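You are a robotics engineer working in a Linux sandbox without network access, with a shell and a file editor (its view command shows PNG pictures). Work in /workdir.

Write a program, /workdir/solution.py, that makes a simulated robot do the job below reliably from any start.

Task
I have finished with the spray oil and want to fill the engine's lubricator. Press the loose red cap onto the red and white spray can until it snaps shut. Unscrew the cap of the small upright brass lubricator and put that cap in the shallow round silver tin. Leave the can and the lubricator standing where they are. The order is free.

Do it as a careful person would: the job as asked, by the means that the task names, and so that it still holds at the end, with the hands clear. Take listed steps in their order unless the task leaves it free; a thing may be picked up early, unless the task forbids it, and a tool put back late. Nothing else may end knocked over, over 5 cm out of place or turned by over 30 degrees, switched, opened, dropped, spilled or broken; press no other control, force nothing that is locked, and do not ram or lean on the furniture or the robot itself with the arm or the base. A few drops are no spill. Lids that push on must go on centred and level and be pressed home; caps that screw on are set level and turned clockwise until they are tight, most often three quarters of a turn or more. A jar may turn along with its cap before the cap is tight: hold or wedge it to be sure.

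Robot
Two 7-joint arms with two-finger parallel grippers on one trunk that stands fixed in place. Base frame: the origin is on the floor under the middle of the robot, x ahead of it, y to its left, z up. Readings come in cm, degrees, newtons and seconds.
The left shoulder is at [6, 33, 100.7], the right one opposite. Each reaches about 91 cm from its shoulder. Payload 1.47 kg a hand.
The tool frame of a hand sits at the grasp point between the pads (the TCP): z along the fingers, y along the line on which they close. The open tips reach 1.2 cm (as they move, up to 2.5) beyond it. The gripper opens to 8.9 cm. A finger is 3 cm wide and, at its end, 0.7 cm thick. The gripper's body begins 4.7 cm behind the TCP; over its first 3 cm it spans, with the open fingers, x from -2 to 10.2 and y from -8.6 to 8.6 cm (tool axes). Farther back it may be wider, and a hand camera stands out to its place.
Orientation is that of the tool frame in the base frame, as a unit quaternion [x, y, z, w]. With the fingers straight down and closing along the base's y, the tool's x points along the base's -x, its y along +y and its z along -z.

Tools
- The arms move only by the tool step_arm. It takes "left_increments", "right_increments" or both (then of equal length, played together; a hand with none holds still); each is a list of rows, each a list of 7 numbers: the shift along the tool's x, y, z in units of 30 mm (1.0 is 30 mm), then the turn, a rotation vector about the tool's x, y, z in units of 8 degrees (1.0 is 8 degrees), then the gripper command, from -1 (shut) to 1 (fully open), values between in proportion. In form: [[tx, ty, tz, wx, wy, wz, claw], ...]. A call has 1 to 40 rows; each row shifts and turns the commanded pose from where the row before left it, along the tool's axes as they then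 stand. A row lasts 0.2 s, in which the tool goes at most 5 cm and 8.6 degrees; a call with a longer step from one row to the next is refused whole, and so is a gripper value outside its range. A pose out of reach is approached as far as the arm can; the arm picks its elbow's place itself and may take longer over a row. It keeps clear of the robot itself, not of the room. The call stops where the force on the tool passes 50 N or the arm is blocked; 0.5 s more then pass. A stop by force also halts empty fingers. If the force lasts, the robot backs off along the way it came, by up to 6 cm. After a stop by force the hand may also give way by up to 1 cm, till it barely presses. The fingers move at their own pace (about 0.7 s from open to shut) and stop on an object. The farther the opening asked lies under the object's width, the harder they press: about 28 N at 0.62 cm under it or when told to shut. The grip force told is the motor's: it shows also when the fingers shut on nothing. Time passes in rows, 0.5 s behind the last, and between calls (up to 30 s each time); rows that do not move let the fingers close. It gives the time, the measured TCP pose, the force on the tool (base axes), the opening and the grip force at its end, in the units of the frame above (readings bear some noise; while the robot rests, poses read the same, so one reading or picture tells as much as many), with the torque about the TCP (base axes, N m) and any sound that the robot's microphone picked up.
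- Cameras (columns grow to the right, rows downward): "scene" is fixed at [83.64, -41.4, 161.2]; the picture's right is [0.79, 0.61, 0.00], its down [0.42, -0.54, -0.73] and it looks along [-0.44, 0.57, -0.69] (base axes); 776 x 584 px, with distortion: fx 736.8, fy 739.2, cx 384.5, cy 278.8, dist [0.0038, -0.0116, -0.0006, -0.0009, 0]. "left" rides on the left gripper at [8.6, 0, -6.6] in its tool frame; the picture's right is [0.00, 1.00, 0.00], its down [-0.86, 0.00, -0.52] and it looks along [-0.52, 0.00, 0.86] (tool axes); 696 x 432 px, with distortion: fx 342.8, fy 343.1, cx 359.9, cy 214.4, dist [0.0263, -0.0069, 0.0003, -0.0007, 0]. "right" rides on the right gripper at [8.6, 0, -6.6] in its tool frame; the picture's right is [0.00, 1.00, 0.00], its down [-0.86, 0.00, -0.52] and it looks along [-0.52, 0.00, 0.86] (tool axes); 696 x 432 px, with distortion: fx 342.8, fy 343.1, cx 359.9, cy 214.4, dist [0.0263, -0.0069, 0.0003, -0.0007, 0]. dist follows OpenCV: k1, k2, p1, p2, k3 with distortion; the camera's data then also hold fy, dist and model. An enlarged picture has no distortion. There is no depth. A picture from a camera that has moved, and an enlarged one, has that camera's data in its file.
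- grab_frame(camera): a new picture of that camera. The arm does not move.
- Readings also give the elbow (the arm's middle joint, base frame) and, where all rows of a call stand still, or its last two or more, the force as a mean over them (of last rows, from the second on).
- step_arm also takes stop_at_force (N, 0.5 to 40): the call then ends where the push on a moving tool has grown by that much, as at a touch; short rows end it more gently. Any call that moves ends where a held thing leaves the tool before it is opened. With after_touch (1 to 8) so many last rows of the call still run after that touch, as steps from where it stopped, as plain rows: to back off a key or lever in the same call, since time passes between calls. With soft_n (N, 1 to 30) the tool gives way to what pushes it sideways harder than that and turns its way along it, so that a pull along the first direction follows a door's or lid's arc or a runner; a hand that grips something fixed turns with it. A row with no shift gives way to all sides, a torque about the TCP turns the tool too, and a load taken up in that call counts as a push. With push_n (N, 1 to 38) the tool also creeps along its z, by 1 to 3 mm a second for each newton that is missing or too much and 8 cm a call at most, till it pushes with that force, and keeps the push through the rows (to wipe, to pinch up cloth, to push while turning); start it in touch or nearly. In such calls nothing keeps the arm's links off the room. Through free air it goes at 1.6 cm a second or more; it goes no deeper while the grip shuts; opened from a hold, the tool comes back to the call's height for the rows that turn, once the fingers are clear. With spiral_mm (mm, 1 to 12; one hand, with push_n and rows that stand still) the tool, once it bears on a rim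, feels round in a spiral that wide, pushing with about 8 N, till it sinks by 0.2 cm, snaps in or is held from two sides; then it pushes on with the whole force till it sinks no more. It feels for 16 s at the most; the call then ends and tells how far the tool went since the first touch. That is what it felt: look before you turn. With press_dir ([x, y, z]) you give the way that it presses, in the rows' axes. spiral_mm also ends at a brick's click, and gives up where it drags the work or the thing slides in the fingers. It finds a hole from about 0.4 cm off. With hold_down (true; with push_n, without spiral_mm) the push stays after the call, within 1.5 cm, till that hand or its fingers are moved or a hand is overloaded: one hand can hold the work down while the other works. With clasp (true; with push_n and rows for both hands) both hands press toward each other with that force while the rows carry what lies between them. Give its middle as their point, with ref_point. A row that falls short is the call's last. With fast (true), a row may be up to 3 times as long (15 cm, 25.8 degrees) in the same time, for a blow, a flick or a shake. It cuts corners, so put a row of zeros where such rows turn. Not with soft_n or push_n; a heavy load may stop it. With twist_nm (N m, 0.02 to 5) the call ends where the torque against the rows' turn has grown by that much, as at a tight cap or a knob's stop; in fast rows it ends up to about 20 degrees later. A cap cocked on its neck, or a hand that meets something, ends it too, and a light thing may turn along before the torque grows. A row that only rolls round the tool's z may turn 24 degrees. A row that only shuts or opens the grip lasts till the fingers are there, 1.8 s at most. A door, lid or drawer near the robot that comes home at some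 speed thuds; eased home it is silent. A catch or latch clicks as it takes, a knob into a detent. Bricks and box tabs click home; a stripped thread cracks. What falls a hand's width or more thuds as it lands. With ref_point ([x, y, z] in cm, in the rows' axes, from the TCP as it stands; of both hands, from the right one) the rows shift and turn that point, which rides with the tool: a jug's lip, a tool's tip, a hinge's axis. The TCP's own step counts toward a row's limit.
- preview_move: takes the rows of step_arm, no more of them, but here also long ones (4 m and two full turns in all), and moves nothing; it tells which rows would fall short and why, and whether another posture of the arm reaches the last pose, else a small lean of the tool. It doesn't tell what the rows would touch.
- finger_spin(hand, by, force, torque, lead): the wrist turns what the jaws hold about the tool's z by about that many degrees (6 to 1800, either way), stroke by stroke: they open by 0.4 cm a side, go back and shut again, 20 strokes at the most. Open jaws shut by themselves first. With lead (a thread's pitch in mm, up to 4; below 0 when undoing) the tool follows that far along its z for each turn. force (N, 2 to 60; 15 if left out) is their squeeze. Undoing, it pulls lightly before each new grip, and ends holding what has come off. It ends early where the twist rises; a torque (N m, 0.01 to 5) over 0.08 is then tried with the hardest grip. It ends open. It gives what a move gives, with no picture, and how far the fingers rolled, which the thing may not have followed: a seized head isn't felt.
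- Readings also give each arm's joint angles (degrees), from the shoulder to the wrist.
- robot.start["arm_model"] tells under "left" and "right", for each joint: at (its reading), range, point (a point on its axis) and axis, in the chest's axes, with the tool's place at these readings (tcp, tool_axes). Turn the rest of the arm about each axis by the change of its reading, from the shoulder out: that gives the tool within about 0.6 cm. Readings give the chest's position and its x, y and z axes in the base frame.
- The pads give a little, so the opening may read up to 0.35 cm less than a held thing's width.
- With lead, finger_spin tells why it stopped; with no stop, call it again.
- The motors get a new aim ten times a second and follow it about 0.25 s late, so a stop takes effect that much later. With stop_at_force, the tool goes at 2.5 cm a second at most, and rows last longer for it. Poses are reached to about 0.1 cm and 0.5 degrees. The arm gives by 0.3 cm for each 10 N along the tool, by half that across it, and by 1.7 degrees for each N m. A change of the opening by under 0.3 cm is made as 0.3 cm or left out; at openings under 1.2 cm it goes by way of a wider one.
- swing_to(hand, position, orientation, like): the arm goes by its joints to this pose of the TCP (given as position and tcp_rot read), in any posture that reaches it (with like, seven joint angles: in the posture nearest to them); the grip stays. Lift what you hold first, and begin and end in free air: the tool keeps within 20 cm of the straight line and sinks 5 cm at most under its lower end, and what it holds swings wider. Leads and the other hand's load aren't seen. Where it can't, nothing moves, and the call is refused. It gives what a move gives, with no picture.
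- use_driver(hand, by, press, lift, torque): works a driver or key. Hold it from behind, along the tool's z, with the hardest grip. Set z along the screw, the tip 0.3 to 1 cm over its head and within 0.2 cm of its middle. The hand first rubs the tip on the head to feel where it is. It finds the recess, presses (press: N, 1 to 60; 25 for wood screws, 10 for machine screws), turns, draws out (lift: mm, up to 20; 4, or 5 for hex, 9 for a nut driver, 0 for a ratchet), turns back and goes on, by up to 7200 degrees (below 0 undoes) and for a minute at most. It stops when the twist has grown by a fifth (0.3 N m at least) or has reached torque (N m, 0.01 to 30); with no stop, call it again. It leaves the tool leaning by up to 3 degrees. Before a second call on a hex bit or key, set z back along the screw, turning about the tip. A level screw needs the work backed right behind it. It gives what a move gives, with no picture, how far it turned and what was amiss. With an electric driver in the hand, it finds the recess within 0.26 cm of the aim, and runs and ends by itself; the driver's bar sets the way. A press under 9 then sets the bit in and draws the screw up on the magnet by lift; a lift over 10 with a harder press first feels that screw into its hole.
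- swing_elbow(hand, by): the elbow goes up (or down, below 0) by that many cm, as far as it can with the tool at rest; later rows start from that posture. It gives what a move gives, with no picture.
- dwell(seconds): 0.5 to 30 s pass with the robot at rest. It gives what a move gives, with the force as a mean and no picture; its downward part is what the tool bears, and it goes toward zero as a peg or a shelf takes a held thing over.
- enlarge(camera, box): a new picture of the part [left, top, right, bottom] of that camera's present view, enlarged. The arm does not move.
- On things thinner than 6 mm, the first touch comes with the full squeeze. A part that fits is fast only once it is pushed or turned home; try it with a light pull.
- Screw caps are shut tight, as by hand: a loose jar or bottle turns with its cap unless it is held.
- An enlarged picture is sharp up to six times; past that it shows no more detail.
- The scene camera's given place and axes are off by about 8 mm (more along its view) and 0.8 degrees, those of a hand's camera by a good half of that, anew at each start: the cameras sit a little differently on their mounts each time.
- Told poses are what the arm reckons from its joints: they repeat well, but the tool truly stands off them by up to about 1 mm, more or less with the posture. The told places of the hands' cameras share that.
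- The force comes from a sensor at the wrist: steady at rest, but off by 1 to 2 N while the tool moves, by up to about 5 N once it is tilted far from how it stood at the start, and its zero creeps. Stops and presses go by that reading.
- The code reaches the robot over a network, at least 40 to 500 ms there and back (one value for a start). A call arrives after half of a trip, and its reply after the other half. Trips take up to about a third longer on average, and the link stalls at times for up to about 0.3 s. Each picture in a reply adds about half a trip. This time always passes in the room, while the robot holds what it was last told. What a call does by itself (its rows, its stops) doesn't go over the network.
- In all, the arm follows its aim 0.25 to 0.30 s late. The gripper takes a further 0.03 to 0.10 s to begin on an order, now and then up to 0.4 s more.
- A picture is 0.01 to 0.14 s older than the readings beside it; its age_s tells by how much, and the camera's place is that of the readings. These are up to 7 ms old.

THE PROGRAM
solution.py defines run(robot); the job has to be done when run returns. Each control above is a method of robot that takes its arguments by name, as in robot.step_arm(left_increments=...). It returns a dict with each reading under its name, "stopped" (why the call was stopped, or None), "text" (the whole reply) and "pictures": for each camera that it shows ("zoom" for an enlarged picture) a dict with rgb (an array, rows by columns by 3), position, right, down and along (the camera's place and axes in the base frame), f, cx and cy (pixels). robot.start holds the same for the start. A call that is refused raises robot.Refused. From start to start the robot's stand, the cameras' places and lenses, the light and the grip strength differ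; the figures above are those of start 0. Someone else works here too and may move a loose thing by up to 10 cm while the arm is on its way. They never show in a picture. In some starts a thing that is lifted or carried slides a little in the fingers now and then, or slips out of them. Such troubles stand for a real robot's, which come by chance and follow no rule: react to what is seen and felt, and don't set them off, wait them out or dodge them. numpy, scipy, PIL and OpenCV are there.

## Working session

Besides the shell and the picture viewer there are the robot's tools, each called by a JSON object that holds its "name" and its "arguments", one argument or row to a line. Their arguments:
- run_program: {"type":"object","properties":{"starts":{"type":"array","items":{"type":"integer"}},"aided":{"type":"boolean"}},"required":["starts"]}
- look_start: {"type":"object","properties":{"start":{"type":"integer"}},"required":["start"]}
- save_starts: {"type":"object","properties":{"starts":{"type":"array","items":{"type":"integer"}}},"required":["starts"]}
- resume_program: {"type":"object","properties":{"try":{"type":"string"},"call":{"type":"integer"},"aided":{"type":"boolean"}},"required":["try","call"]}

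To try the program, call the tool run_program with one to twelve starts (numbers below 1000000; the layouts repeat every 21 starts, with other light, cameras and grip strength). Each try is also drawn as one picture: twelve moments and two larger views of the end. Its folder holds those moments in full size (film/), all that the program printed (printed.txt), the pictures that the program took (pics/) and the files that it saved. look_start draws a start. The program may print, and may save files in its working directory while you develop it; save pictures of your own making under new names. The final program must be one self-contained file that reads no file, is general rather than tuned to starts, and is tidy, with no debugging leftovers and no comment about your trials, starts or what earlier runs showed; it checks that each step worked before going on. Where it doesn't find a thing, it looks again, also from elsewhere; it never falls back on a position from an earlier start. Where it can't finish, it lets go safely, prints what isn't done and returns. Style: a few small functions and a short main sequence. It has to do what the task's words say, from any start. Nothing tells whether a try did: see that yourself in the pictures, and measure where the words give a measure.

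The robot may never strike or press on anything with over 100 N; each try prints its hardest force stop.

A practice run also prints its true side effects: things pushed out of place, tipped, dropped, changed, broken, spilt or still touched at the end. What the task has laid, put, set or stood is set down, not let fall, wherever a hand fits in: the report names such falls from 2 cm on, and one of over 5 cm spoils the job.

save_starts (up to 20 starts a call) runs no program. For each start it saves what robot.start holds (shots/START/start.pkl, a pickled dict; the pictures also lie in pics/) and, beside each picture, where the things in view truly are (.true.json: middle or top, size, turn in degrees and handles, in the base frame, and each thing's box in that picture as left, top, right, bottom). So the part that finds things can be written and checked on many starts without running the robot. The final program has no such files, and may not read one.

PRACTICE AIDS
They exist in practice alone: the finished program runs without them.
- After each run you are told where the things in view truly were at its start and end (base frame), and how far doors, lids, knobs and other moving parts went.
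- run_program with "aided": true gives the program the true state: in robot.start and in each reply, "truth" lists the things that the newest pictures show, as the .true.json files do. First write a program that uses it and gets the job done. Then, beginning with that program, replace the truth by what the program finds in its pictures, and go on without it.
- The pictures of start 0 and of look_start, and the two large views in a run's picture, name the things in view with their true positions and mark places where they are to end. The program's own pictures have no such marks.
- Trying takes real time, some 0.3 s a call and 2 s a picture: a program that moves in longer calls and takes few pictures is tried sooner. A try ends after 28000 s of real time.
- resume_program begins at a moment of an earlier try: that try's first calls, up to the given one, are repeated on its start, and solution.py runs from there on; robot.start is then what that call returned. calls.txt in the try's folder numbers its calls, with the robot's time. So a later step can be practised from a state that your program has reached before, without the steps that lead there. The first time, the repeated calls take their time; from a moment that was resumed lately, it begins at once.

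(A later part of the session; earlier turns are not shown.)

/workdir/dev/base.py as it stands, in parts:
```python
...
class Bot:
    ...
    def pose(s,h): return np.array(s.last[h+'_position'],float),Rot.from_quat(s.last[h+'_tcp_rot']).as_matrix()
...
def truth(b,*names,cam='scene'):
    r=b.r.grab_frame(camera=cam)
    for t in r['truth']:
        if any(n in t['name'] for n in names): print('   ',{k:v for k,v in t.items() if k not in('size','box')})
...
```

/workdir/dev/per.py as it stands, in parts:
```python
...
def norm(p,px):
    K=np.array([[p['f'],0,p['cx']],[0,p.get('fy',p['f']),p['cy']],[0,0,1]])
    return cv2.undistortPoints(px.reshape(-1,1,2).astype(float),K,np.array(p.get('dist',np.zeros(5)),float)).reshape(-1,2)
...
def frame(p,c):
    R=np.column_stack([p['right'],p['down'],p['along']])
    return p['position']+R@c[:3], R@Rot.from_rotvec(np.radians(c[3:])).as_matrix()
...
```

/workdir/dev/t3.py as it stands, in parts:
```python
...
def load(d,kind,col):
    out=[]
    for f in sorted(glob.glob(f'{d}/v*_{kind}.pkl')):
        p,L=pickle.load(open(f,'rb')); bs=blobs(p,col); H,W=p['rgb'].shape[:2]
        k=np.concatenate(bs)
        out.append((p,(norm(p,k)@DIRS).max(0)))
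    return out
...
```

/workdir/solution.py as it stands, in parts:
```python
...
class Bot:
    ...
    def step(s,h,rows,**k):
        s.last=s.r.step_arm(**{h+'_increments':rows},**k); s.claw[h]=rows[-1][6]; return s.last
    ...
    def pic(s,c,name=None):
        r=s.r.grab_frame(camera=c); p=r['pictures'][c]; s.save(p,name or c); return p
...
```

```bash
cd /workdir; mkdir -p src; cat > src/main.py <<'E'
"""Press the red cap onto the spray can; unscrew the lubricator's cap and lay it in the tin.

Lengths are in cm, angles in degrees and forces in newtons. A hand's attitude is given by its
yaw (the bearing of its camera) and its dip (how far the fingers point below the horizontal).
"""
from dataclasses import dataclass

import cv2
import numpy as np
from scipy.optimize import least_squares
from scipy.spatial.transform import Rotation

UP = np.array([0.0, 0.0, 1.0])
BENCH_GUESS = 88.0    # first guess at the bench's height; each hand measures it
TRAVEL = 23.0         # at this height over the bench a hand clears everything on it
AIM = 14.0            # things are viewed this far off the fingers' direction, clear of a load
OPEN = 8.87
CORNER = np.array([1.55, 0.0, 2.5])    # the fingertips' corner on the camera's side, tool frame
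HAND_BOXES = np.array([[[-1.6, -5.5, -2], [1.6, 5.5, 2.5]], [[-2.1, -8.6, -8], [2.1, 8.6, -2]],
                       [[-5.3, -5.3, -30], [3.8, 5.3, -7]], [[3, -2.5, -9.5], [10.2, 2.5, -6]]])
CAN_RADIUS, CAN_SHOULDER, CAN_TOP = 3.3, 13.0, 16.2
TIN_RADIUS = 3.05


class Trouble(Exception):
    """A step has not worked."""


# ---------------------------------------------------------------- geometry

def bearing(yaw):
    yaw = np.radians(yaw)
    return np.stack([np.cos(yaw), np.sin(yaw), 0 * yaw], -1)


def attitude(yaw, dip):
    """The tool's axes as the columns of a matrix."""
    cos, sin = np.cos(np.radians(dip)), np.sin(np.radians(dip))
    x, z = bearing(yaw) * sin + UP * cos, bearing(yaw) * cos - UP * sin
    return np.column_stack([x, np.cross(z, x), z])


def near_angle(angle, middle):
    return middle + (angle - middle + 180) % 360 - 180


def apart(a, b):
    return np.linalg.norm((a - b)[..., :2], axis=-1)


def arc(radius, height, first=0, last=345, count=13):
    return radius * bearing(np.linspace(first, last, count)) + height * UP


def rings(*profile):
    return np.concatenate([arc(radius, height, 0, 356, 90) for radius, height in profile])


def can_clearance(can, position, axes):
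    """The room between the spray can and a hand at this pose."""
    spine = (can.at + np.arange(CAN_TOP)[:, None] * UP - position) @ axes
    nearest = np.clip(spine[:, None], HAND_BOXES[:, 0], HAND_BOXES[:, 1])
    return np.linalg.norm(spine[:, None] - nearest, axis=-1).min() - CAN_RADIUS


# ---------------------------------------------------------------- what the things look like

@dataclass
class Thing:
    """A round thing on the bench; its points are given from the middle of its foot.

    A cue (map, inner, outer) says that a picture's map is higher at the inner points than at
    the outer ones; their angle 0 faces the camera. The outline runs round `sharp` and `faint`,
    and is only measured where it runs along `sharp`.
    """
    name: str
    radius: float
    height: float
    cues: list
    sharp: np.ndarray = None
    faint: np.ndarray = None
    at: np.ndarray = None
    yaw: float = 0.0


def red_cap():
    return Thing("red cap", 3.3, 4.5, [
        ("red", arc(1.8, 4.5), None),
        ("red", arc(2.8, 4.5, 90, 270), arc(3.8, 4.5, 90, 270)),
        ("red", arc(2.8, 4.5, -80, 80), arc(3.9, 0, -80, 80))],
        sharp=rings((3.23, 4.05), (3.2, 4.22), (3.1, 4.37), (2.95, 4.47), (2.78, 4.5)),
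        faint=rings((3.23, 0)))


def spray_can():
    return Thing("spray can", CAN_RADIUS, 2.0, [
        ("red", arc(3.25, 0.9, -60, 60), arc(3.8, 0, -60, 60)),
        ("grey", arc(3.25, 6.5, -70, 70), None)],
        sharp=rings((3.25, 0.35)), faint=rings((4.6, 6)))


def lubricator():
    pipe = [arc(radius, along)[:, ::-1] + 2.59 * UP
            for radius, along in ((0.15, 2.15), (0.32, 1.85), (0.32, 1.4))]
    body = rings((1.06, 0.02), (1.08, 3.4), (0.98, 4.04), (0.86, 4.17), (0, 4.3))
    return Thing("lubricator", 2.2, 4.3, [
        ("brass", np.linspace((0.8, 0, 0.3), (0.8, 0, 4), 9), None),
        ("brass", arc(0.6, 4.1, 90, 270), arc(1.5, 4.1, 90, 270)),
        ("brass", arc(0.6, 4.1, -90, 90), arc(1.6, 0, -90, 90))],
        sharp=np.concatenate([body, *pipe]), faint=np.zeros((0, 3)))


def brass_cap():
    return Thing("lubricator's cap", 1.0, 1.0, [
        ("brass", arc(0.3, 0.6), None), ("brass", arc(0.65, 0.6), arc(1.6, 0.5))])


def silver_tin():
    return Thing("tin", TIN_RADIUS, 1.6, [
        ("dark", arc(2.9, 1.3, 100, 260, 17), arc(3.35, 1.6, 100, 260, 17)),
        ("dark", arc(2.9, 1.6, 70, 290, 17), arc(4.2, 0, 70, 290, 17)),
        ("grey", arc(2.0, 0.1), None), ("grey", arc(2.9, 1.3, 100, 260), None)])


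# ---------------------------------------------------------------- pictures

COMPASS = bearing(np.arange(0, 360, 10))[:, :2].T


def colour_maps(rgb):
    """Where a picture is red, brass, grey and dark, once its colour cast is taken out."""
    soft = cv2.GaussianBlur(rgb.astype(np.float32), (0, 0), 0.8) + 6
    low, high = soft.min(2), soft.max(2)
    plain = soft[(low > 0.75 * high) & (high < 255) & (low > 60)]
    if len(plain) > 500:
        soft /= np.median(plain / plain.mean(1, keepdims=True), 0)
    r, g, b = soft.transpose(2, 0, 1)
    maps = {"red": (r - g > 0.25 * r) & (g - b < 0.5 * (r - g)) & (r > 35),
            "brass": (g - b > 0.24 * g) & (r > g) & (g - b > 0.3 * (r - g)) & (r > 30),
            "grey": soft.min(2) > 0.7 * soft.max(2),
            "dark": -np.log(g) / 0.45}
    return {name: layer.astype(np.float32) for name, layer in maps.items()}


class Camera:
    """A pinhole camera whose told place is corrected by a shift and a turn (six numbers)."""

    def __init__(self, picture, correction):
        self.origin = np.array(picture["position"])
        self.axes = np.column_stack([picture[key] for key in ("right", "down", "along")])
        self.origin = self.origin + self.axes @ correction[:3]
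        self.axes = self.axes @ Rotation.from_rotvec(correction[3:], degrees=True).as_matrix()
        self.focal, self.middle = picture["f"], np.array([picture["cx"], picture["cy"]])
        self.size = np.array(picture["rgb"].shape[1::-1])

    def slopes(self, points):
        local = (points - self.origin) @ self.axes
        return local[..., :2] / np.maximum(local[..., 2:], 0.1)

    def pixels(self, points):
        return self.slopes(points) * self.focal + self.middle

    def on_level(self, pixels, height):
        rays = np.column_stack([(pixels - self.middle) / self.focal, np.ones(len(pixels))])
        rays = rays @ self.axes.T
        rays = rays[rays[:, 2] < -0.3]
        return self.origin + rays * (height - self.origin[2]) / rays[:, 2:]


def likely_places(thing, maps, camera, bench):
    """The places on the bench where a picture meets all of a thing's cues, the best first."""
    lattice = np.mgrid[:camera.size[0]:3, :camera.size[1]:3].reshape(2, -1).T
    places = camera.on_level(lattice, bench)
    towards = (camera.origin - places) * (1, 1, 0)
    towards /= np.linalg.norm(towards, axis=1, keepdims=True) + 1e-9
    frames = np.stack([towards, np.cross(UP, towards), 0 * towards + UP], 1)
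    scores = np.ones(len(places))
    for name, inner, outer in thing.cues:
        def sample(points):
            x, y = camera.pixels(places[:, None] + points @ frames).T.astype(np.float32)
            return cv2.remap(maps[name], x, y, cv2.INTER_LINEAR, borderValue=np.nan)
        if len(places):
            rise = sample(inner) - (0 if outer is None else sample(outer))
            scores *= np.nan_to_num(rise).clip(0, 1).mean(0)
        keep = scores > 0.3
        places, frames, scores = places[keep], frames[keep], scores[keep]
    found = []
    while len(places) and len(found) < 4:
        same = apart(places, places[scores.argmax()]) < 1.5 * thing.radius
        found.append((places[same & (scores > 0.95 * scores.max())].mean(0), scores.max()))
        places, scores = places[~same], scores[~same]
    return found


def outline(thing, place, maps, camera):
    """How far the thing's colour reaches in each direction of a picture."""
    shell = place + rings((thing.radius + 0.5, -0.3), (thing.radius + 0.5, thing.height + 0.3))
    hull = cv2.convexHull(camera.pixels(shell).astype(np.int32))
    mask = cv2.morphologyEx(maps[thing.cues[0][0]], cv2.MORPH_OPEN, np.ones((3, 3)))
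    mask *= cv2.fillConvexPoly(np.zeros(mask.shape, np.uint8), hull, 1)
    pixels = np.vstack([np.argwhere(mask)[:, ::-1], camera.pixels(place + thing.height / 2 * UP)])
    return ((pixels - camera.middle) / camera.focal @ COMPASS).max(0)


def outline_misfit(thing, place, yaw, sights, correction):
    """By how much the outlines seen differ from those of the thing at this place."""
    turn = Rotation.from_euler("z", yaw, degrees=True).as_matrix()
    points = place + np.concatenate([thing.sharp, thing.faint]) @ turn.T
    misfits = []
    for picture, seen in sights:
        camera = Camera(picture, correction)
        reach = camera.slopes(points) @ COMPASS
        depth = (place - camera.origin) @ camera.axes[:, 2]
        misfits.append((seen - reach.max(0)) * depth * (reach.argmax(0) < len(thing.sharp)))
    return np.concatenate(misfits)


def fit_outlines(thing, place, sights, correction, height_doubt, camera_doubt):
    """The place, yaw and camera correction that explain the outlines best, and what is left."""
    def misfit(x):
        return outline_misfit(thing, x[:3], x[3], sights, x[4:])
    guess = min((np.r_[place, yaw, correction] for yaw in range(0, 360, 15)),
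                key=lambda x: np.abs(misfit(x)).sum())
    doubt = np.r_[10, 10, height_doubt, 100, [camera_doubt] * 6]
    best = least_squares(lambda x: np.r_[misfit(x) / 0.1, (x - guess) / doubt], guess,
                         x_scale=doubt, loss="soft_l1").x
    left = misfit(best)
    return best[:3], best[3], best[4:], np.sqrt(np.mean(left[left != 0] ** 2))
E
cat > dev/t4.py <<'E'
import sys,pickle,glob,time; sys.path.insert(0,'src')
from main import *
np.set_printoptions(precision=2,suppress=True,linewidth=200)
M={'cap':(red_cap,'lid'),'can':(spray_can,'penetrating oil can'),'lub':(lubricator,'lubricator cap'),'tin':(silver_tin,'nut tin')}
for d in sorted(glob.glob('runs/013_*')):
    T=pickle.load(open(d+'/truth.pkl','rb'))
    for f in sorted(glob.glob(d+'/v*survey*.pkl')):
        p,L=pickle.load(open(f,'rb')); m=colour_maps(p['rgb']); c=Camera(p,np.zeros(6))
        for k,(mk,n) in M.items():
            t=time.time(); r=likely_places(mk(),m,c,88)
            print(f[5:-4],k,' '.join(f'{(a-T[n])[:2]}:{s:.2f}' for a,s in r),'%.2f'%(time.time()-t))
E
python3 dev/t4.py
```

```text
Traceback (most recent call last):
  File "/workdir/dev/t4.py", line 10, in <module>
    t=time.time(); r=likely_places(mk(),m,c,88)
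                     ~~~~~~~~~~~~~^^^^^^^^^^^^^
  File "/workdir/src/main.py", line 183, in likely_places
    rise = sample(inner) - (0 if outer is None else sample(outer))
           ~~~~~~^^^^^^^
  File "/workdir/src/main.py", line 181, in sample
    return cv2.remap(maps[name], x, y, cv2.INTER_LINEAR, borderValue=np.nan)
           ~~~~~~~~~^^^^^^^^^^^^^^^^^^^^^^^^^^^^^^^^^^^^^^^^^^^^^^^^^^^^^^^^
cv2.error: OpenCV(4.12.0) /io/opencv/modules/imgproc/src/imgwarp.cpp:1713: error: (-215:Assertion failed) dst.cols < SHRT_MAX && dst.rows < SHRT_MAX && src.cols < SHRT_MAX && src.rows < SHRT_MAX in function 'remap'
```

```bash
cd /workdir; python3 - <<'E'
s=open('src/main.py').read()
s=s.replace("""            x, y = camera.pixels(places[:, None] + points @ frames).T.astype(np.float32)
            return cv2.remap(maps[name], x, y, cv2.INTER_LINEAR, borderValue=np.nan)
        if len(places):
            rise = sample(inner) - (0 if outer is None else sample(outer))
            scores *= np.nan_to_num(rise).clip(0, 1).mean(0)
""","""            pixels = camera.pixels(places[:, None] + points @ frames)
            return map_coordinates(maps[name].T, pixels.T, order=1, cval=np.nan)
        rise = sample(inner) - (0 if outer is None else sample(outer))
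        scores *= np.nan_to_num(rise).clip(0, 1).mean(0)
""").replace("from scipy.optimize","from scipy.ndimage import map_coordinates\nfrom scipy.optimize")
open('src/main.py','w').write(s)
E
python3 dev/t4.py
```

```text
013_start2/v01_survey_left cap  0.08
013_start2/v01_survey_left can [ 0.17 -0.01]:0.91 0.08
013_start2/v01_survey_left lub [-0.37  0.08]:0.92 0.03
013_start2/v01_survey_left tin [-0.92  0.21]:0.59 0.11
013_start2/v02_survey_right cap [-0.05 -0.21]:1.00 [ 14.45 -52.39]:0.46 0.04
013_start2/v02_survey_right can [0.18 0.19]:0.94 0.07
013_start2/v02_survey_right lub [-0.23  0.71]:1.00 [ 12.11 -38.3 ]:0.54 [  25.19 -100.45]:0.46 0.03
013_start2/v02_survey_right tin [ -1.2  -24.04]:0.31 0.09
013_start3/v01_survey_left cap  0.04
013_start3/v01_survey_left can [-0.47 -0.69]:0.92 0.07
013_start3/v01_survey_left lub [-0.51 -0.25]:1.00 [ 64.76 -34.81]:0.31 0.03
013_start3/v01_survey_left tin [-0.56 -0.14]:0.76 0.10
013_start3/v02_survey_right cap [ 0.18 -0.24]:1.00 [ 16.09 -53.76]:0.43 [ 13.47 -48.44]:0.34 0.04
013_start3/v02_survey_right can [0.2  0.29]:0.63 0.07
013_start3/v02_survey_right lub [-0.23  0.65]:1.00 [ 12.36 -37.96]:0.44 0.03
013_start3/v02_survey_right tin [ -3.55 -23.16]:0.53 0.10
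013_start4/v01_survey_left cap [-0.61  0.36]:0.97 0.04
013_start4/v01_survey_left can [-0.26  0.08]:0.88 [16.96 47.81]:0.45 0.07
013_start4/v01_survey_left lub [-0.21  0.16]:1.00 [ 11.2  -36.84]:0.53 0.03
013_start4/v01_survey_left tin [-0.36  0.19]:0.61 0.10
013_start4/v02_survey_right cap [-0.37  0.27]:1.00 [ 14.55 -51.74]:0.43 [ 12.09 -47.13]:0.38 0.04
013_start4/v02_survey_right can [-0.13  0.23]:0.78 0.08
013_start4/v02_survey_right lub [ 11.63 -37.83]:0.54 [ 22.6  -96.08]:0.44 [62.14  4.59]:0.34 0.03
013_start4/v02_survey_right tin [ -4.71 -19.78]:0.38 [ 40.35 -52.77]:0.35 0.10
013_start7/v01_survey_left cap [-0.17 -0.36]:0.62 [13.35 51.82]:0.36 0.04
013_start7/v01_survey_left can [ 0.12 -0.55]:0.80 0.07
013_start7/v01_survey_left lub [ 0.05 -0.21]:1.00 [ 65.06 -42.62]:0.38 [ 63.21 -39.63]:0.30 0.03
013_start7/v01_survey_left tin [-0.   -0.62]:0.57 0.09
013_start7/v02_survey_right cap [-0.43 -1.06]:1.00 [ 14.39 -54.76]:0.45 [ 11.67 -49.27]:0.37 0.04
013_start7/v02_survey_right can [-0.3  -0.77]:0.74 [ 35.84 -58.21]:0.38 0.07
013_start7/v02_survey_right lub [ 11.84 -39.69]:0.60 [ 22.03 -99.12]:0.56 [ 42.07 -81.83]:0.33 0.03
013_start7/v02_survey_right tin [ 41.08 -54.99]:0.34 [ -5.08 -20.99]:0.33 0.11
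```

```bash
cd /workdir; cat runs/013_start2/pics/$(ls runs/013_start2/pics | grep zoom.json | head -1); echo; cat dev/e8.py; cut -c1-250 runs/012_start0/printed.txt | head -30; cut -c1-260 runs/010_start0/printed.txt | grep -v "^ " | grep -i "pull\|back\|TURN" | head -60
```

```text
{"position": [54.45, -14.46, 118.7], "right": [0.2586, 0.966, 0.0051], "down": [0.8271, -0.2242, 0.5155], "along": [0.499, -0.1291, -0.857], "f": 1068.8, "cx": 353.7, "cy": 441.7, "age_s": 0.083}
def run(robot):
    b=Bot(robot); b.show=lambda *a:None
    h='left'; R=tool(270)
    b.move(h,[57.5,15,105],R,claw=-0.2)
    b.move(h,[57.5,15,100],tool(360))
    b.move(h,[57.5,15,97],tool(450,120))
    p=b.pic(h); b.zoom(h,around(p,[57.5,15,90.2],3))
    b.move(h,[57.5,15,96],tool(500,125))
    p=b.pic(h); b.zoom(h,around(p,[57.5,15,90.2],3))
    b.move(h,[66,23,98],tool(500,115),claw=1)
    p=b.pic(h); b.zoom(h,around(p,[69.5,21,88.8],3.5))
    b.move(h,[60,21,100],tool(400,90))
    p=b.pic(h); b.zoom(h,around(p,[69.5,21,88.8],3.5))
    for t in robot.grab_frame(camera=h)['truth']:
        if 'tin' in t['name'] or 'tray' in t['name']: print(t)
    b.move(h,[57.5,15,100],tool(330),claw=-0.2)
    b.move(h,[57.5,15,100],R)
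    out=[]
    for z in (4.15,4.0,3.8,3.5,3.35,3.2,3.05,2.9,2.6,1.0):
        b.move(h,[57.5,15,88+2.5+z],R); b.move(h,[57.5,15,88+2.5+z],R); b.grip(h,0); out.append((round(b.pose(h)[0][2]-90.5,2),b.last[h+'_finger_gap'])); b.grip(h,3.4)
    print([(float(a),c) for a,c in out])
    b.move(h,[57.5,15,100],R,claw=0.4); R=tool(360); b.move(h,[57.5,14.45,100],R); out=[]
    for z in (3.0,2.8,2.6,2.4,2.2,2.0):
        b.move(h,[57.5,14.45,88+2.45+z],R); b.move(h,[57.5,14.45,88+2.45+z],R); b.grip(h,3.0); out.append((round(b.pose(h)[0][2]-90.45,2),b.last[h+'_finger_gap'],b.last[h+'_finger_force'])); b.grip(h,5)
    print([(float(a),c,d) for a,c,d in out])
    b.move(h,[57.5,15,105],R)
{'name': 'penetrating oil can', 'centre': [57.5, -5.0, 96.1], 'size': [6.6, 6.6, 16.2], 'yaw': -90.0, 'tilt': 0, 'foot_top_z': [88.0, 104.1]}
{'name': 'nut tin', 'centre': [69.5, 21.0, 88.8], 'size': [6.1, 6.1, 1.6], 'yaw': -90.0, 'tilt': 0, 'foot_top_z': [88.0, 89.6]}
{'name': 'second connecting rod', 'centre': [75.3, 31.1, 89.0], 'size': [1.4, 2.4, 6.3], 'yaw': -76.0, 'tilt': 87, 'foot_top_z': [88.1, 89.9]}
{'name': 'red parts tray', 'centre': [77.0, 35.0, 90.5], 'size': [19.0, 12.5, 5.0], 'yaw': -90.0, 'tilt': 0, 'foot_top_z': [88.0, 93.0]}
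{'name': 'connecting rod', 'centre': [71.5, 1.5, 89.0], 'size': [1.4, 2.4, 6.3], 'yaw': -119.0, 'tilt': 94, 'foot_top_z': [87.5, 90.5]}
[(4.25, 0.0), (4.25, 0.0), (3.81, 2.01), (3.5, 2.01), (3.4, 2.01), (3.41, 2.01), (3.02, 2.21), (2.84, 2.21), (2.64, 2.21), (1.01, 2.18)]
[(2.89, 3.03, 0.1), (2.77, 3.23, 17.3), (2.67, 3.26, 18.4), (2.48, 3.26, 18.4), (2.22, 3.26, 18.3), (2.01, 3.26, 19.0)]
53.3 TURN left [57.6  15.08 94.48]  F [2.9, -2.5, 1.8] M [-0.06, 0.12, -0.03] gap 2.01 28.5 J [42.8, 13.7, -36.7, 111.2, 45.2, 59.7, 77.7] stop None
53.3 TURN right [56.19 12.97 90.77]  F [-2.1, 2.1, 0.1] M [-0.11, -0.21, 0.05] gap 2.11 27.7 J [64.9, 28.6, -27.7, 109.2, 132.5, 32.0, -134.2] stop None
63.8 TURN left [57.61 15.08 94.49]  F [2.4, -2.9, 2.3] M [-0.02, 0.14, -0.02] gap 2.01 27.6 J [41.6, 13.5, -35.5, 111.2, 45.0, 59.8, 77.5] stop None
63.8 TURN right [56.19 12.96 90.75]  F [-1.9, 2.5, 0.2] M [-0.14, -0.22, 0.04] gap 2.07 28.1 J [64.9, 28.6, -27.7, 109.2, 132.5, 32.0, -134.2] stop None
74.2 TURN left [57.62 15.16 94.51]  F [2.3, -2.0, 1.6] M [-0.04, 0.15, -0.04] gap 1.97 27.8 J [41.1, 13.0, -34.8, 111.6, 44.6, 58.9, 78.3] stop None
74.2 TURN right [56.14 13.02 90.72]  F [-2.5, 1.8, 0.5] M [-0.17, -0.16, 0.07] gap 1.9 28.2 J [64.9, 28.6, -27.6, 109.2, 132.4, 32.0, -134.1] stop None
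75.9 PULL left [57.6  15.19 94.72]  F [2.8, -2.0, -0.4] M [-0.04, 0.11, -0.03] gap 1.97 27.9 J [41.1, 12.8, -34.8, 111.5, 44.4, 59.1, 78.5] stop None
75.9 PULL right [56.17 13.05 90.91]  F [-2.8, 2.1, 0.3] M [-0.12, -0.15, 0.06] gap 1.9 28.5 J [64.9, 28.5, -27.6, 109.1, 132.4, 32.0, -134.0] stop None
77.6 BACK left [57.64 15.13 94.57]  F [1.6, -2.0, 1.8] M [-0.08, 0.15, -0.03] gap 1.97 27.2 J [41.0, 13.1, -34.7, 111.5, 44.7, 59.1, 78.3] stop None
77.6 BACK right [56.19 13.   90.73]  F [-1.8, 2.3, 0.5] M [-0.15, -0.13, 0.01] gap 1.9 27.5 J [64.9, 28.7, -27.7, 109.1, 132.4, 32.0, -134.0] stop None
87.3 TURN left [57.53 15.04 94.55]  F [3.3, -2.1, 0.8] M [-0.03, 0.2, -0.04] gap 2.01 28.0 J [40.6, 12.6, -33.7, 111.9, 43.7, 58.1, 78.8] stop None
87.3 TURN right [56.12 13.   90.77]  F [-3.0, 1.9, 0.1] M [-0.09, -0.25, 0.09] gap 1.9 28.1 J [64.9, 28.5, -27.7, 109.3, 132.7, 32.2, -134.4] stop None
97.2 TURN left [57.5  15.19 94.55]  F [3.5, -1.1, 0.3] M [-0.04, 0.19, -0.03] gap 2.01 27.6 J [42.9, 12.9, -36.4, 111.9, 44.3, 58.6, 78.6] stop None
97.2 TURN right [56.11 12.97 90.78]  F [-3.1, 1.3, 0.2] M [-0.08, -0.25, 0.08] gap 1.9 27.9 J [64.9, 28.5, -27.7, 109.3, 132.7, 32.2, -134.4] stop None
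106.9 TURN left [57.56 15.11 94.51]  F [2.5, -2.4, 0.6] M [-0.08, 0.08, -0.01] gap 2.01 27.7 J [41.8, 13.1, -35.4, 111.7, 44.8, 58.9, 78.3] stop None
106.9 TURN right [56.13 13.03 90.77]  F [-2.6, 2.4, 0.1] M [-0.07, -0.14, 0.07] gap 1.9 27.7 J [64.8, 28.6, -27.6, 109.2, 132.3, 32.1, -134.0] stop None
108.7 PULL left [57.53 15.19 94.66]  F [3.5, -2.1, -1.4] M [-0.09, 0.05, -0.03] gap 2.01 28.0 J [41.8, 12.9, -35.5, 111.7, 44.5, 59.0, 78.5] stop None
108.7 PULL right [56.12 13.07 90.91]  F [-3.3, 2.5, 0.5] M [-0.04, -0.14, 0.07] gap 1.9 28.4 J [64.9, 28.4, -27.6, 109.2, 132.4, 32.1, -134.0] stop None
110.4 BACK left [57.56 15.11 94.52]  F [2.6, -2.2, 0.3] M [-0.12, 0.05, -0.01] gap 2.01 28.0 J [41.7, 13.0, -35.4, 111.7, 44.8, 58.9, 78.3] stop None
110.4 BACK right [56.14 13.03 90.78]  F [-2.8, 2.4, 0.0] M [-0.05, -0.14, 0.05] gap 1.9 28.0 J [64.8, 28.6, -27.6, 109.2, 132.4, 32.1, -134.0] stop None
120.2 TURN left [57.56 15.17 94.59]  F [3.5, -1.3, 0.3] M [-0.11, 0.15, -0.05] gap 2.01 28.0 J [43.4, 13.6, -37.4, 111.0, 44.7, 60.0, 78.4] stop None
120.2 TURN right [56.12 13.03 90.74]  F [-3.1, 1.4, 0.1] M [-0.04, -0.17, 0.07] gap 1.9 28.7 J [64.9, 28.5, -27.6, 109.3, 132.5, 32.1, -134.2] stop None
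129.8 TURN left [57.57 15.14 94.59]  F [2.8, -1.7, 0.6] M [-0.11, 0.1, -0.02] gap 2.01 28.5 J [44.4, 13.7, -38.4, 111.3, 45.3, 59.8, 78.1] stop None
129.8 TURN right [56.14 13.   90.73]  F [-2.8, 1.6, 0.0] M [-0.03, -0.14, 0.06] gap 1.9 28.2 J [64.8, 28.6, -27.6, 109.2, 132.4, 32.1, -134.0] stop None
139.3 TURN left [57.58 15.08 94.56]  F [2.9, -2.0, 0.5] M [-0.08, 0.08, -0.03] gap 1.97 27.9 J [43.1, 13.8, -37.1, 111.0, 45.0, 60.1, 78.2] stop None
139.3 TURN right [56.11 13.01 90.73]  F [-2.5, 1.9, 0.1] M [-0.05, -0.11, 0.1] gap 1.9 27.9 J [64.8, 28.6, -27.6, 109.2, 132.4, 32.1, -134.0] stop None
141.0 PULL left [57.62 15.09 94.73]  F [2.9, -1.8, -1.4] M [-0.05, 0.03, -0.04] gap 1.97 27.8 J [43.1, 13.7, -37.2, 110.7, 44.8, 60.3, 78.5] stop None
141.0 PULL right [56.19 13.01 90.91]  F [-2.6, 1.6, 0.4] M [-0.01, -0.09, 0.08] gap 1.9 28.3 J [64.8, 28.4, -27.6, 109.2, 132.4, 32.1, -133.9] stop None
142.8 BACK left [57.63 15.07 94.6 ]  F [2.5, -2.2, 0.4] M [-0.08, 0.09, -0.05] gap 1.97 27.4 J [43.0, 13.9, -37.1, 110.8, 45.0, 60.2, 78.2] stop None
142.8 BACK right [56.19 12.99 90.76]  F [-2.1, 1.9, 0.0] M [-0.03, -0.09, 0.07] gap 1.9 28.1 J [64.8, 28.6, -27.6, 109.2, 132.4, 32.1, -133.9] stop None
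154.0 TURN left [57.54 15.2  94.6 ]  F [2.3, -1.6, 0.1] M [-0.1, 0.0, -0.01] gap 2.01 27.9 J [44.4, 13.5, -38.4, 111.4, 45.1, 59.6, 78.1] stop None
154.0 TURN right [56.14 12.98 90.79]  F [-2.3, 1.9, 0.2] M [-0.07, -0.02, 0.04] gap 1.9 27.7 J [64.8, 28.5, -27.5, 109.2, 132.2, 32.0, -133.7] stop None
163.5 TURN left [57.56 15.14 94.65]  F [2.2, -1.7, -0.2] M [-0.12, 0.01, -0.03] gap 1.97 27.5 J [45.3, 13.5, -39.5, 111.6, 46.0, 59.6, 77.3] stop None
163.5 TURN right [56.17 13.   90.76]  F [-2.0, 2.1, 0.1] M [-0.07, -0.03, 0.04] gap 1.9 28.1 J [64.7, 28.6, -27.5, 109.2, 132.2, 32.0, -133.7] stop None
173.3 TURN left [57.56 15.12 94.7 ]  F [2.8, -1.5, -0.1] M [-0.07, -0.01, -0.02] gap 2.01 28.0 J [46.6, 13.8, -40.8, 111.3, 45.7, 60.1, 77.8] stop None
173.3 TURN right [56.14 13.01 90.79]  F [-2.6, 1.5, 0.2] M [-0.07, -0.04, 0.05] gap 1.9 28.4 J [64.8, 28.5, -27.5, 109.3, 132.2, 32.1, -133.8] stop None
175.1 PULL left [57.53 15.18 95.  ]  F [0.2, 0.2, -0.4] M [-0.04, 0.02, -0.01] gap 2.01 28.3 J [46.6, 13.6, -40.9, 111.1, 45.3, 60.4, 78.1] stop None
175.1 PULL right [56.28 12.85 90.76]  F [-0.1, -0.1, 0.2] M [-0.03, 0.0, -0.02] gap 1.9 27.9 J [64.7, 28.5, -27.6, 109.2, 132.3, 31.9, -133.7] stop None
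176.8 BACK left [57.48 15.14 94.7 ]  F [0.4, -0.1, -0.1] M [0.0, 0.05, -0.01] gap 2.01 27.9 J [46.5, 13.8, -40.7, 111.4, 45.6, 60.1, 77.8] stop None
176.8 BACK right [56.27 12.86 90.74]  F [0.0, 0.1, 0.1] M [-0.04, 0.0, -0.02] gap 1.9 27.5 J [64.7, 28.5, -27.6, 109.2, 132.3, 31.9, -133.7] stop None
186.5 TURN left [57.52 15.1  94.63]  F [3.8, -1.1, 0.3] M [-0.06, 0.0, -0.32] gap 2.01 28.1 J [47.5, 14.3, -41.8, 111.0, 45.8, 60.6, 76.8] stop None
186.5 TURN right [56.1  12.98 90.72]  F [-3.1, 1.1, 0.0] M [-0.03, -0.03, 0.37] gap 1.9 27.7 J [64.5, 28.5, -27.4, 109.3, 131.5, 32.5, -133.5] stop None
196.0 TURN left [57.55 15.13 94.64]  F [2.9, -2.2, -0.1] M [-0.05, 0.0, -0.28] gap 2.01 28.5 J [46.0, 13.9, -40.3, 111.2, 45.7, 60.3, 77.1] stop None
196.0 TURN right [56.1  13.01 90.78]  F [-2.3, 2.7, 0.1] M [-0.07, -0.05, 0.31] gap 1.9 27.5 J [64.6, 28.5, -27.4, 109.2, 131.6, 32.4, -133.6] stop None
206.0 TURN left [57.54 14.63 95.05]  F [0.1, -0.5, 0.6] M [-0.03, 0.05, -0.01] gap 0.0 22.3 J [46.7, 14.3, -40.9, 110.3, 46.1, 61.4, 77.6] stop stopped in row 13 (left hand): the held thing left the tool; the commanded pose is now the measured one
206.0 TURN right [56.11 13.41 90.76]  F [0.2, 1.3, 0.0] M [-0.04, -0.03, -0.05] gap 1.87 28.3 J [64.8, 29.0, -27.3, 108.5, 131.8, 31.8, -133.2] stop stopped in row 13 (left hand): the held thing left the tool; the commanded pose is now the measured one
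207.7 PULL left [57.52 14.61 95.37]  F [0.5, 0.2, 0.1] M [-0.02, 0.07, -0.02] gap 0.0 22.7 J [46.8, 14.0, -40.9, 110.1, 45.6, 61.7, 78.0] stop None
207.7 PULL right [56.11 13.36 90.75]  F [-0.1, 0.1, -0.2] M [0.0, -0.05, -0.05] gap 1.9 27.7 J [64.8, 28.9, -27.3, 108.6, 131.9, 31.8, -133.3] stop None
209.5 BACK left [57.53 14.6  95.06]  F [0.9, -0.5, 0.9] M [-0.04, 0.09, -0.03] gap 0.0 22.5 J [46.7, 14.3, -40.8, 110.2, 45.9, 61.4, 77.6] stop None
209.5 BACK right [56.09 13.39 90.75]  F [-0.1, 0.6, -0.2] M [-0.02, -0.05, -0.06] gap 1.9 27.9 J [64.8, 28.9, -27.3, 108.6, 131.9, 31.8, -133.3] stop None
219.9 TURN left [57.32 14.8  94.91]  F [1.0, -0.7, 0.5] M [-0.03, 0.08, -0.04] gap 0.0 22.7 J [46.0, 13.1, -39.6, 111.7, 45.3, 59.7, 78.3] stop stopped in row 13 (left hand): the held thing left the tool; the commanded pose is now the measured one
219.9 TURN right [56.   13.62 90.77]  F [-0.2, 0.7, 0.4] M [-0.06, -0.02, -0.04] gap 1.87 27.5 J [64.9, 29.0, -27.1, 108.4, 131.7, 31.8, -133.1] stop stopped in row 13 (left hand): the held thing left the tool; the commanded pose is now the measured one
```

```bash
cd /workdir; cat >> src/main.py <<'E'


# ---------------------------------------------------------------- an arm with its camera

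class Arm:
    def __init__(self, robot, side, readings):
        self.robot, self.side, self.readings = robot, side, readings
        self.sign = 1 if side == "left" else -1
        self.rest_yaw = 180 + 15 * self.sign
        self.claw = 1.0
        self.heard = ""
        self.bench = BENCH_GUESS
        self.correction = np.zeros(6)
        position, axes = self.pose()
        self.lens = axes.T @ (robot.start["pictures"][side]["position"] - position)

    def read(self, name):
        return self.readings[f"{self.side}_{name}"]

    def pose(self):
        return np.array(self.read("position")), Rotation.from_quat(self.read("tcp_rot")).as_matrix()

    def angles(self):
        """The hand's yaw, counted the way that its wrist can turn, and its dip."""
        x, y, z = self.pose()[1].T
        yaw = near_angle(np.degrees(np.arctan2(y[0], -y[1])), 180 + 165 * self.sign)
        return yaw, np.degrees(np.arctan2(-z[2], x[2]))

    def rows(self, target, yaw, dip, part, stride):
        """Rows that take a part of the hand straight to the target."""
        position, axes = self.pose()
        first, last = np.r_[position + axes @ part, self.angles()], np.r_[target, yaw, dip]
        count = max(np.linalg.norm((last - first)[:3]) / stride, np.abs(last - first)[3:].sum() / 7)
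        rows = []
        for stage in np.linspace(first, last, int(count) + 2)[1:]:
            next_axes = attitude(*stage[3:])
            next_position = stage[:3] - next_axes @ part
            turn = Rotation.from_matrix(axes.T @ next_axes).as_rotvec(degrees=True)
            rows.append(np.r_[axes.T @ (next_position - position) / 3, turn / 8, self.claw].tolist())
            position, axes = next_position, next_axes
        return rows

    def play(self, rows, **options):
        """Play the rows; True if they ended at a touch that was asked for."""
        self.readings.update(self.robot.step_arm(**{f"{self.side}_increments": rows}, **options))
        self.heard += str(self.readings.pop("heard", None) or "")
        stopped = self.readings["stopped"]
        if stopped and "left the tool" in stopped:
            raise Trouble(f"what the {self.side} hand held has slipped out")
        if stopped and not options:
            raise Trouble(f"the {self.side} arm was {stopped}")
        return bool(stopped)

    def go(self, target, yaw, dip, part=np.zeros(3), touch=None):
        """Move to a pose; with `touch`, stop at that force and tell whether it came."""
        rows = self.rows(target, yaw, dip, part, 0.25 if touch else 3.5)
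        options = {"stop_at_force": touch} if touch else {}
        return any(self.play(rows[i:i + 40], **options) for i in range(0, len(rows), 40))

    def reach(self, target, yaw, dip, part=np.zeros(3)):
        """Move to a pose through free air and make sure that the hand is there."""
        for _ in range(3):
            self.go(target, yaw, dip, part)
            position, axes = self.pose()
            if np.linalg.norm(position + axes @ part - target) < 0.2:
                return
        raise Trouble(f"the {self.side} arm cannot reach {target.round()}")

    def rise(self, by, touch=None):
        return self.go(self.pose()[0] + by * UP, *self.angles(), touch=touch)

    def travel(self, target, yaw, dip):
        """Go up, and over everything on the bench, to a pose above it."""
        missing = self.bench + TRAVEL - self.pose()[0][2]
        if missing > 1:
            self.rise(missing)
        self.go(target, yaw, dip)

    def grip(self, gap):
        """Ask for this opening and tell the one that was reached."""
        self.claw = 2 * gap / OPEN - 1
        self.play([[0.0] * 6 + [self.claw]])
        return self.read("finger_gap")

    def park(self):
        self.travel(np.array([38, 28 * self.sign, self.bench + 32]), self.rest_yaw, 90)

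    def face(self, thing, yaw, dip):
        """Bring the camera to where it looks at the thing from this attitude."""
        axes = attitude(yaw, dip)
        ray = attitude(yaw, dip + AIM)[:, 2]
        start = thing.at + thing.height / 2 * UP - axes @ self.lens
        self.travel(start + ray * (self.bench + TRAVEL - start[2]) / ray[2], yaw, dip)

    def look_for(self, thing):
        """Note where the thing is, if it can be seen from here, and return that sight of it."""
        picture = self.robot.grab_frame(camera=self.side)["pictures"][self.side]
        wide = Camera(picture, self.correction)
        for rough, _ in likely_places(thing, colour_maps(picture["rgb"]), wide, self.bench):
            if thing.at is not None and apart(rough, thing.at) > 15:
                continue
            corners = wide.pixels(rough + rings((thing.radius + 3, 0), (thing.radius + 3, 4)))
            box = np.r_[corners.min(0).clip(0), np.minimum(corners.max(0), wide.size)]
            zoom = self.robot.enlarge(camera=self.side, box=box.astype(int).tolist())
            sight = self.measure(thing, zoom["pictures"]["zoom"])
            if sight:
                return sight
        return None

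    def measure(self, thing, picture):
        camera, maps = Camera(picture, self.correction), colour_maps(picture["rgb"])
        for place, score in likely_places(thing, maps, camera, self.bench):
            sight, yaw, misfit = (picture, None), 0, 0
            if thing.sharp is not None:
                sight = picture, outline(thing, place, maps, camera)
                doubt = 0.01 if self.correction.any() else 1
                place, yaw, _, misfit = fit_outlines(thing, place, [sight], self.correction,
                                                     doubt, 0.001)
            if score > 0.5 and misfit < 0.1:
                thing.at, thing.yaw = place, yaw
                return sight
        return None


# ---------------------------------------------------------------- finding things

def find(arm, thing):
    """Search the bench for the thing from one place after another."""
    thing.at = None
    for x, y, dip in ((48, 18, 100), (42, 3, 110), (55, 8, 90), (52, 32, 90), (42, 15, 80)):
        arm.travel(np.array([x, y * arm.sign, arm.bench + 32]), arm.rest_yaw, dip)
        if arm.look_for(thing):
            return
    raise Trouble(f"the {thing.name} is not to be seen")


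def locate(arm, thing, yaw, dip):
    """Measure the thing's place from close by, following it if it has been moved."""
    for _ in range(4):
        if thing.at is None:
            find(arm, thing)
        expected = thing.at
        arm.face(thing, yaw, dip)
        sight = arm.look_for(thing)
        if not sight:
            thing.at = None
        elif apart(thing.at, expected) < 3:
            return sight
    raise Trouble(f"the {thing.name} cannot be measured")


def calibrate(arm, thing, views):
    """Look at a thing from all round to learn how the camera sits and how high the bench is."""
    for _ in range(3):
        sights = [locate(arm, thing, yaw, dip) for yaw, dip in views]
        place, yaw, correction, misfit = fit_outlines(thing, thing.at, sights, np.zeros(6), 5, 0.45)
        if misfit < 0.08:
            thing.at, thing.yaw, arm.correction, arm.bench = place, yaw, correction, place[2]
            return
        views = views[::-1]
    raise Trouble(f"the views of the {thing.name} do not agree")


def has_stayed(arm, thing):
    """A last look before a touch: the thing is still where the hand is going."""
    expected = thing.at
    return arm.look_for(thing) is not None and apart(thing.at, expected) < 0.6


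def with_retries(arm, step, *things, tries=4):
    """Run a step; after a failure let go safely and begin it again."""
    for left in reversed(range(tries)):
        try:
            return step(arm, *things)
        except Trouble as trouble:
            print(f"{step.__name__}: {trouble}")
            let_go(arm)
            if not left:
                raise


def let_go(arm):
    arm.grip(min(OPEN, arm.read("finger_gap") + 2))
    arm.rise(max(0, arm.bench + TRAVEL - arm.pose()[0][2]))


# ---------------------------------------------------------------- the spray can

CAP_GRIP = 3.5        # the red cap is held this far over its lower edge
CAP_YAW, CAP_DIP = -125, 110


def pick_red_cap(arm, cap, can):
    def room(yaw):
        return min(2, can_clearance(can, cap.at + CAP_GRIP * UP, attitude(yaw, CAP_DIP)))
    arm.grip(OPEN)
    yaw = max(range(CAP_YAW, 170, 20), key=room)
    locate(arm, cap, yaw, CAP_DIP)
    spot = cap.at + CAP_GRIP * UP
    arm.go(cap.at + TRAVEL * UP, yaw, CAP_DIP)
    arm.reach(spot + 5 * UP, yaw, CAP_DIP)
    if not has_stayed(arm, cap):
        raise Trouble("the red cap has moved")
    if arm.go(spot, yaw, CAP_DIP, touch=5):
        raise Trouble("a finger met something beside the red cap")
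    if not 5.3 < arm.grip(0) < 6.9:
        raise Trouble("the fingers missed the red cap")


def press_red_cap_on(arm, cap, can):
    pick_red_cap(arm, cap, can)
    locate(arm, can, CAP_YAW, CAP_DIP)
    seat = can.at + (CAN_SHOULDER + CAP_GRIP) * UP
    arm.go(can.at + TRAVEL * UP, CAP_YAW, CAP_DIP)
    arm.reach(seat + 4 * UP, CAP_YAW, CAP_DIP)
    arm.heard = ""
    arm.go(seat - UP, CAP_YAW, CAP_DIP, touch=3)
    arm.go(seat - 2 * UP, CAP_YAW, CAP_DIP, touch=22)
    if "snap" not in arm.heard:
        raise Trouble("the red cap has not snapped on")
    arm.grip(OPEN)


def cap_the_can(left, right, can):
    cap = red_cap()
    calibrate(right, cap, [(165, 115), (130, 90), (20, 70), (-50, 90), (CAP_YAW, CAP_DIP)])
    locate(right, can, CAP_YAW, CAP_DIP)
    with_retries(right, press_red_cap_on, cap, can)


# ---------------------------------------------------------------- the lubricator

HOLD_DIP, TURN_DIP = 23, 120    # the hands lean apart, so that both fit on the small lubricator
STROKE = 22                     # the turning hand swings this far to either side


def hold_lubricator(arm, body, can):
    """Take the body by its flanges, with its pipe between the fingers; tell the hand's yaw."""
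    arm.grip(4.5)
    locate(arm, body, 60, 80)

    def room(yaw):
        return min(1, can_clearance(can, body.at - 2 * bearing(yaw) + 2 * UP, attitude(yaw, HOLD_DIP)))
    yaws = near_angle(body.yaw + 180, 45) + np.linspace(-29, 29, 5)
    yaw = max(sorted(yaws, key=lambda y: abs(y - 45)), key=room)
    spot = body.at + 1.2 * bearing(yaw) + 2.8 * UP
    arm.go(spot + TRAVEL * UP, yaw, HOLD_DIP, CORNER)
    arm.reach(spot + 5 * UP, yaw, HOLD_DIP, CORNER)
    arm.go(spot - 0.8 * UP, yaw, HOLD_DIP, CORNER, touch=3)
    position, axes = arm.pose()
    if abs((position + axes @ CORNER - spot)[2]) > 0.5:
        raise Trouble("the fingers did not come down to the bench beside the lubricator")
    arm.reach(position + 0.1 * UP, yaw, HOLD_DIP)
    if not 1.8 < arm.grip(0) < 2.4:
        raise Trouble("the fingers missed the lubricator")
    arm.rise(-0.4)
    return yaw


def unscrew(arm, body, yaw):
    """Turn the cap stroke by stroke until a light pull takes it off."""
    height = 3.5

    def pose(swing, lift):
        spot = body.at + 0.3 * bearing(yaw + swing) + (height + lift) * UP
        return spot, yaw + swing, TURN_DIP, CORNER
    arm.grip(3.2)
    locate(arm, body, yaw, 100)
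    arm.go(*pose(-STROKE, TRAVEL - 6))
    for _ in range(45):
        arm.grip(3.2)
        arm.reach(*pose(-STROKE, 1.0))
        arm.go(*pose(-STROKE, 0), touch=4)
        gap = arm.grip(0)
        if not 1.85 < gap < 2.12:
            height += 0.1 if gap > 2 else -0.1
            continue
        arm.go(*pose(STROKE, 0))
        if not arm.go(*pose(STROKE, 1.5), touch=4):
            arm.rise(3)
            return
    raise Trouble("the lubricator's cap does not come off")


def lay_in_tin(arm, tin):
    yaw, dip = 505, 108
    locate(arm, tin, yaw, dip)
    spot = tin.at + 0.8 * bearing(yaw)
    arm.reach(spot + 4 * UP, yaw, dip, CORNER)
    if not has_stayed(arm, tin):
        raise Trouble("the tin has moved")
    arm.go(spot, yaw, dip, CORNER, touch=2.5)
    arm.grip(arm.read("finger_gap") + 0.6)
    arm.rise(4)


def open_the_lubricator(left, right, can):
    body, tin = lubricator(), silver_tin()
    calibrate(left, body, [(195, 120), (230, 90), (340, 70), (400, 90), (490, 112)])
    locate(left, tin, 505, 108)
    left.travel(np.array([45, 35, left.bench + 28]), 420, 100)
    yaw = with_retries(right, hold_lubricator, body, can)
    unscrew(left, body, yaw + 360)
    left.face(tin, 505, 108)
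    let_go(right)
    right.park()
    lay_in_tin(left, tin)


def run(robot):
    readings = dict(robot.start)
    left, right = Arm(robot, "left", readings), Arm(robot, "right", readings)
    can = spray_can()
    left.park()
    for job in (cap_the_can, open_the_lubricator):
        try:
            job(left, right, can)
        except (Trouble, robot.Refused) as trouble:
            print(f"Not done: {job.__name__}: {trouble}")
        for arm in (left, right):
            let_go(arm)
            arm.park()
E
cat > src/dbg.py <<'E'


# ---- dev wrapper
_run = run
def run(robot):
    np.set_printoptions(precision=2, suppress=True, linewidth=220)
    log = open('log.txt', 'w'); T = {}
    def P(*a): print(*a, file=log, flush=True)
    def note(r):
        for t in r.get('truth') or []: T[t['name']] = t
    def tr(n):
        t = T.get(n); return '' if not t else f"{n[:3]}{n[-3:]} {t['centre']} y{t['yaw']} t{t['tilt']}"
    import inspect
    def who(): return next(f.function for f in inspect.stack()[2:] if 'self' not in f.frame.f_locals and not f.function.startswith(('<', '_')))
    note(robot.start)
    play, measure, look = Arm.play, Arm.measure, Arm.look_for
    def _play(s, rows, **o):
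        try: return play(s, rows, **o)
        finally:
            R = s.readings; p, A = s.pose(); w = who(); note(R)
            other = 'right' if s.side == 'left' else 'left'
            x = ''
            if w in ('unscrew', 'hold_lubricator', 'lay_in_tin'):
                p = p + A @ CORNER
                x = f"| o F{R[other+'_force']} g{R[other+'_finger_gap']} z{R[other+'_position'][2]}"
                if SPY and robot.start.get('truth'): note(robot.grab_frame(camera='right' if w != 'lay_in_tin' else 'left')); x += ' ' + tr('brass lubricator') + ' ' + tr('lubricator cap')
            P(f"{R['time_s']:.0f} {w} {s.side[0]} n{len(rows)} {p} {np.round(s.angles())} F{s.read('force')} Mz{s.read('moment')[2]} g{s.read('finger_gap')} J7 {s.read('joint angles')[6]:.0f} {'STOP '+R['stopped'][:60] if R['stopped'] else ''} {s.heard} {x}")
    def _measure(s, thing, pic):
        cam, maps = Camera(pic, s.correction), colour_maps(pic['rgb'])
        r = measure(s, thing, pic)
        P('   measure', thing.name, [round(float(c), 2) for _, c in likely_places(thing, maps, cam, s.bench)], bool(r), thing.at, round(thing.yaw), 'misfit %.3f' % last[0])
        return r
    last = [0]
    global fit_outlines
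    fit = fit_outlines
    def fit_outlines(*a):
        r = fit(*a); last[0] = r[3]
        if len(a[2]) > 1: P('   CAL', *r)
        return r
    Arm.play, Arm.measure = _play, _measure
    _run(robot)
SPY = False
E
cat > mk.sh <<'E'
#!/bin/bash
# mk.sh [spy|clean]
if [ "$1" = clean ]; then cp src/main.py solution.py; else cat src/main.py src/dbg.py > solution.py; fi
if [ "$1" = spy ]; then echo "SPY = True" >> solution.py; fi
python3 -m py_compile solution.py
E
./mk.sh
```

```text
(no output)
```

{"name": "run_program", "arguments": {
  "starts": [0],
  "aided": true
}}

```text
start 0: the program ran to its end; ended at 183 s after 135 calls; force stops 0; side effects: none; picture: runs/014_start0/film.png
truly, at the start (base frame, cm): penetrating oil can middle [57.5, -5.0, 96.1], turned -90.0 degrees; brass lubricator middle [57.5, 14.4, 89.7], turned -90.0 degrees; lid middle [59.0, -17.0, 90.3], turned -90.0 degrees; lubricator cap middle [57.5, 15.0, 91.8], turned -90.0 degrees
truly, at the end (base frame, cm): penetrating oil can middle [57.5, -5.0, 96.1], turned -90.0 degrees; brass lubricator middle [57.5, 14.4, 89.7], turned -90.0 degrees; lubricator cap middle [57.5, 15.0, 91.8], turned -90.0 degrees; lid middle [59.0, -17.0, 90.3], turned -90.0 degrees
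press_red_cap_on: the red cap has moved
press_red_cap_on: the red cap has moved
press_red_cap_on: the red cap has moved
press_red_cap_on: the red cap has moved
Not done: cap_the_can: the red cap has moved
Not done: open_the_lubricator: the views of the lubricator do not agree
```

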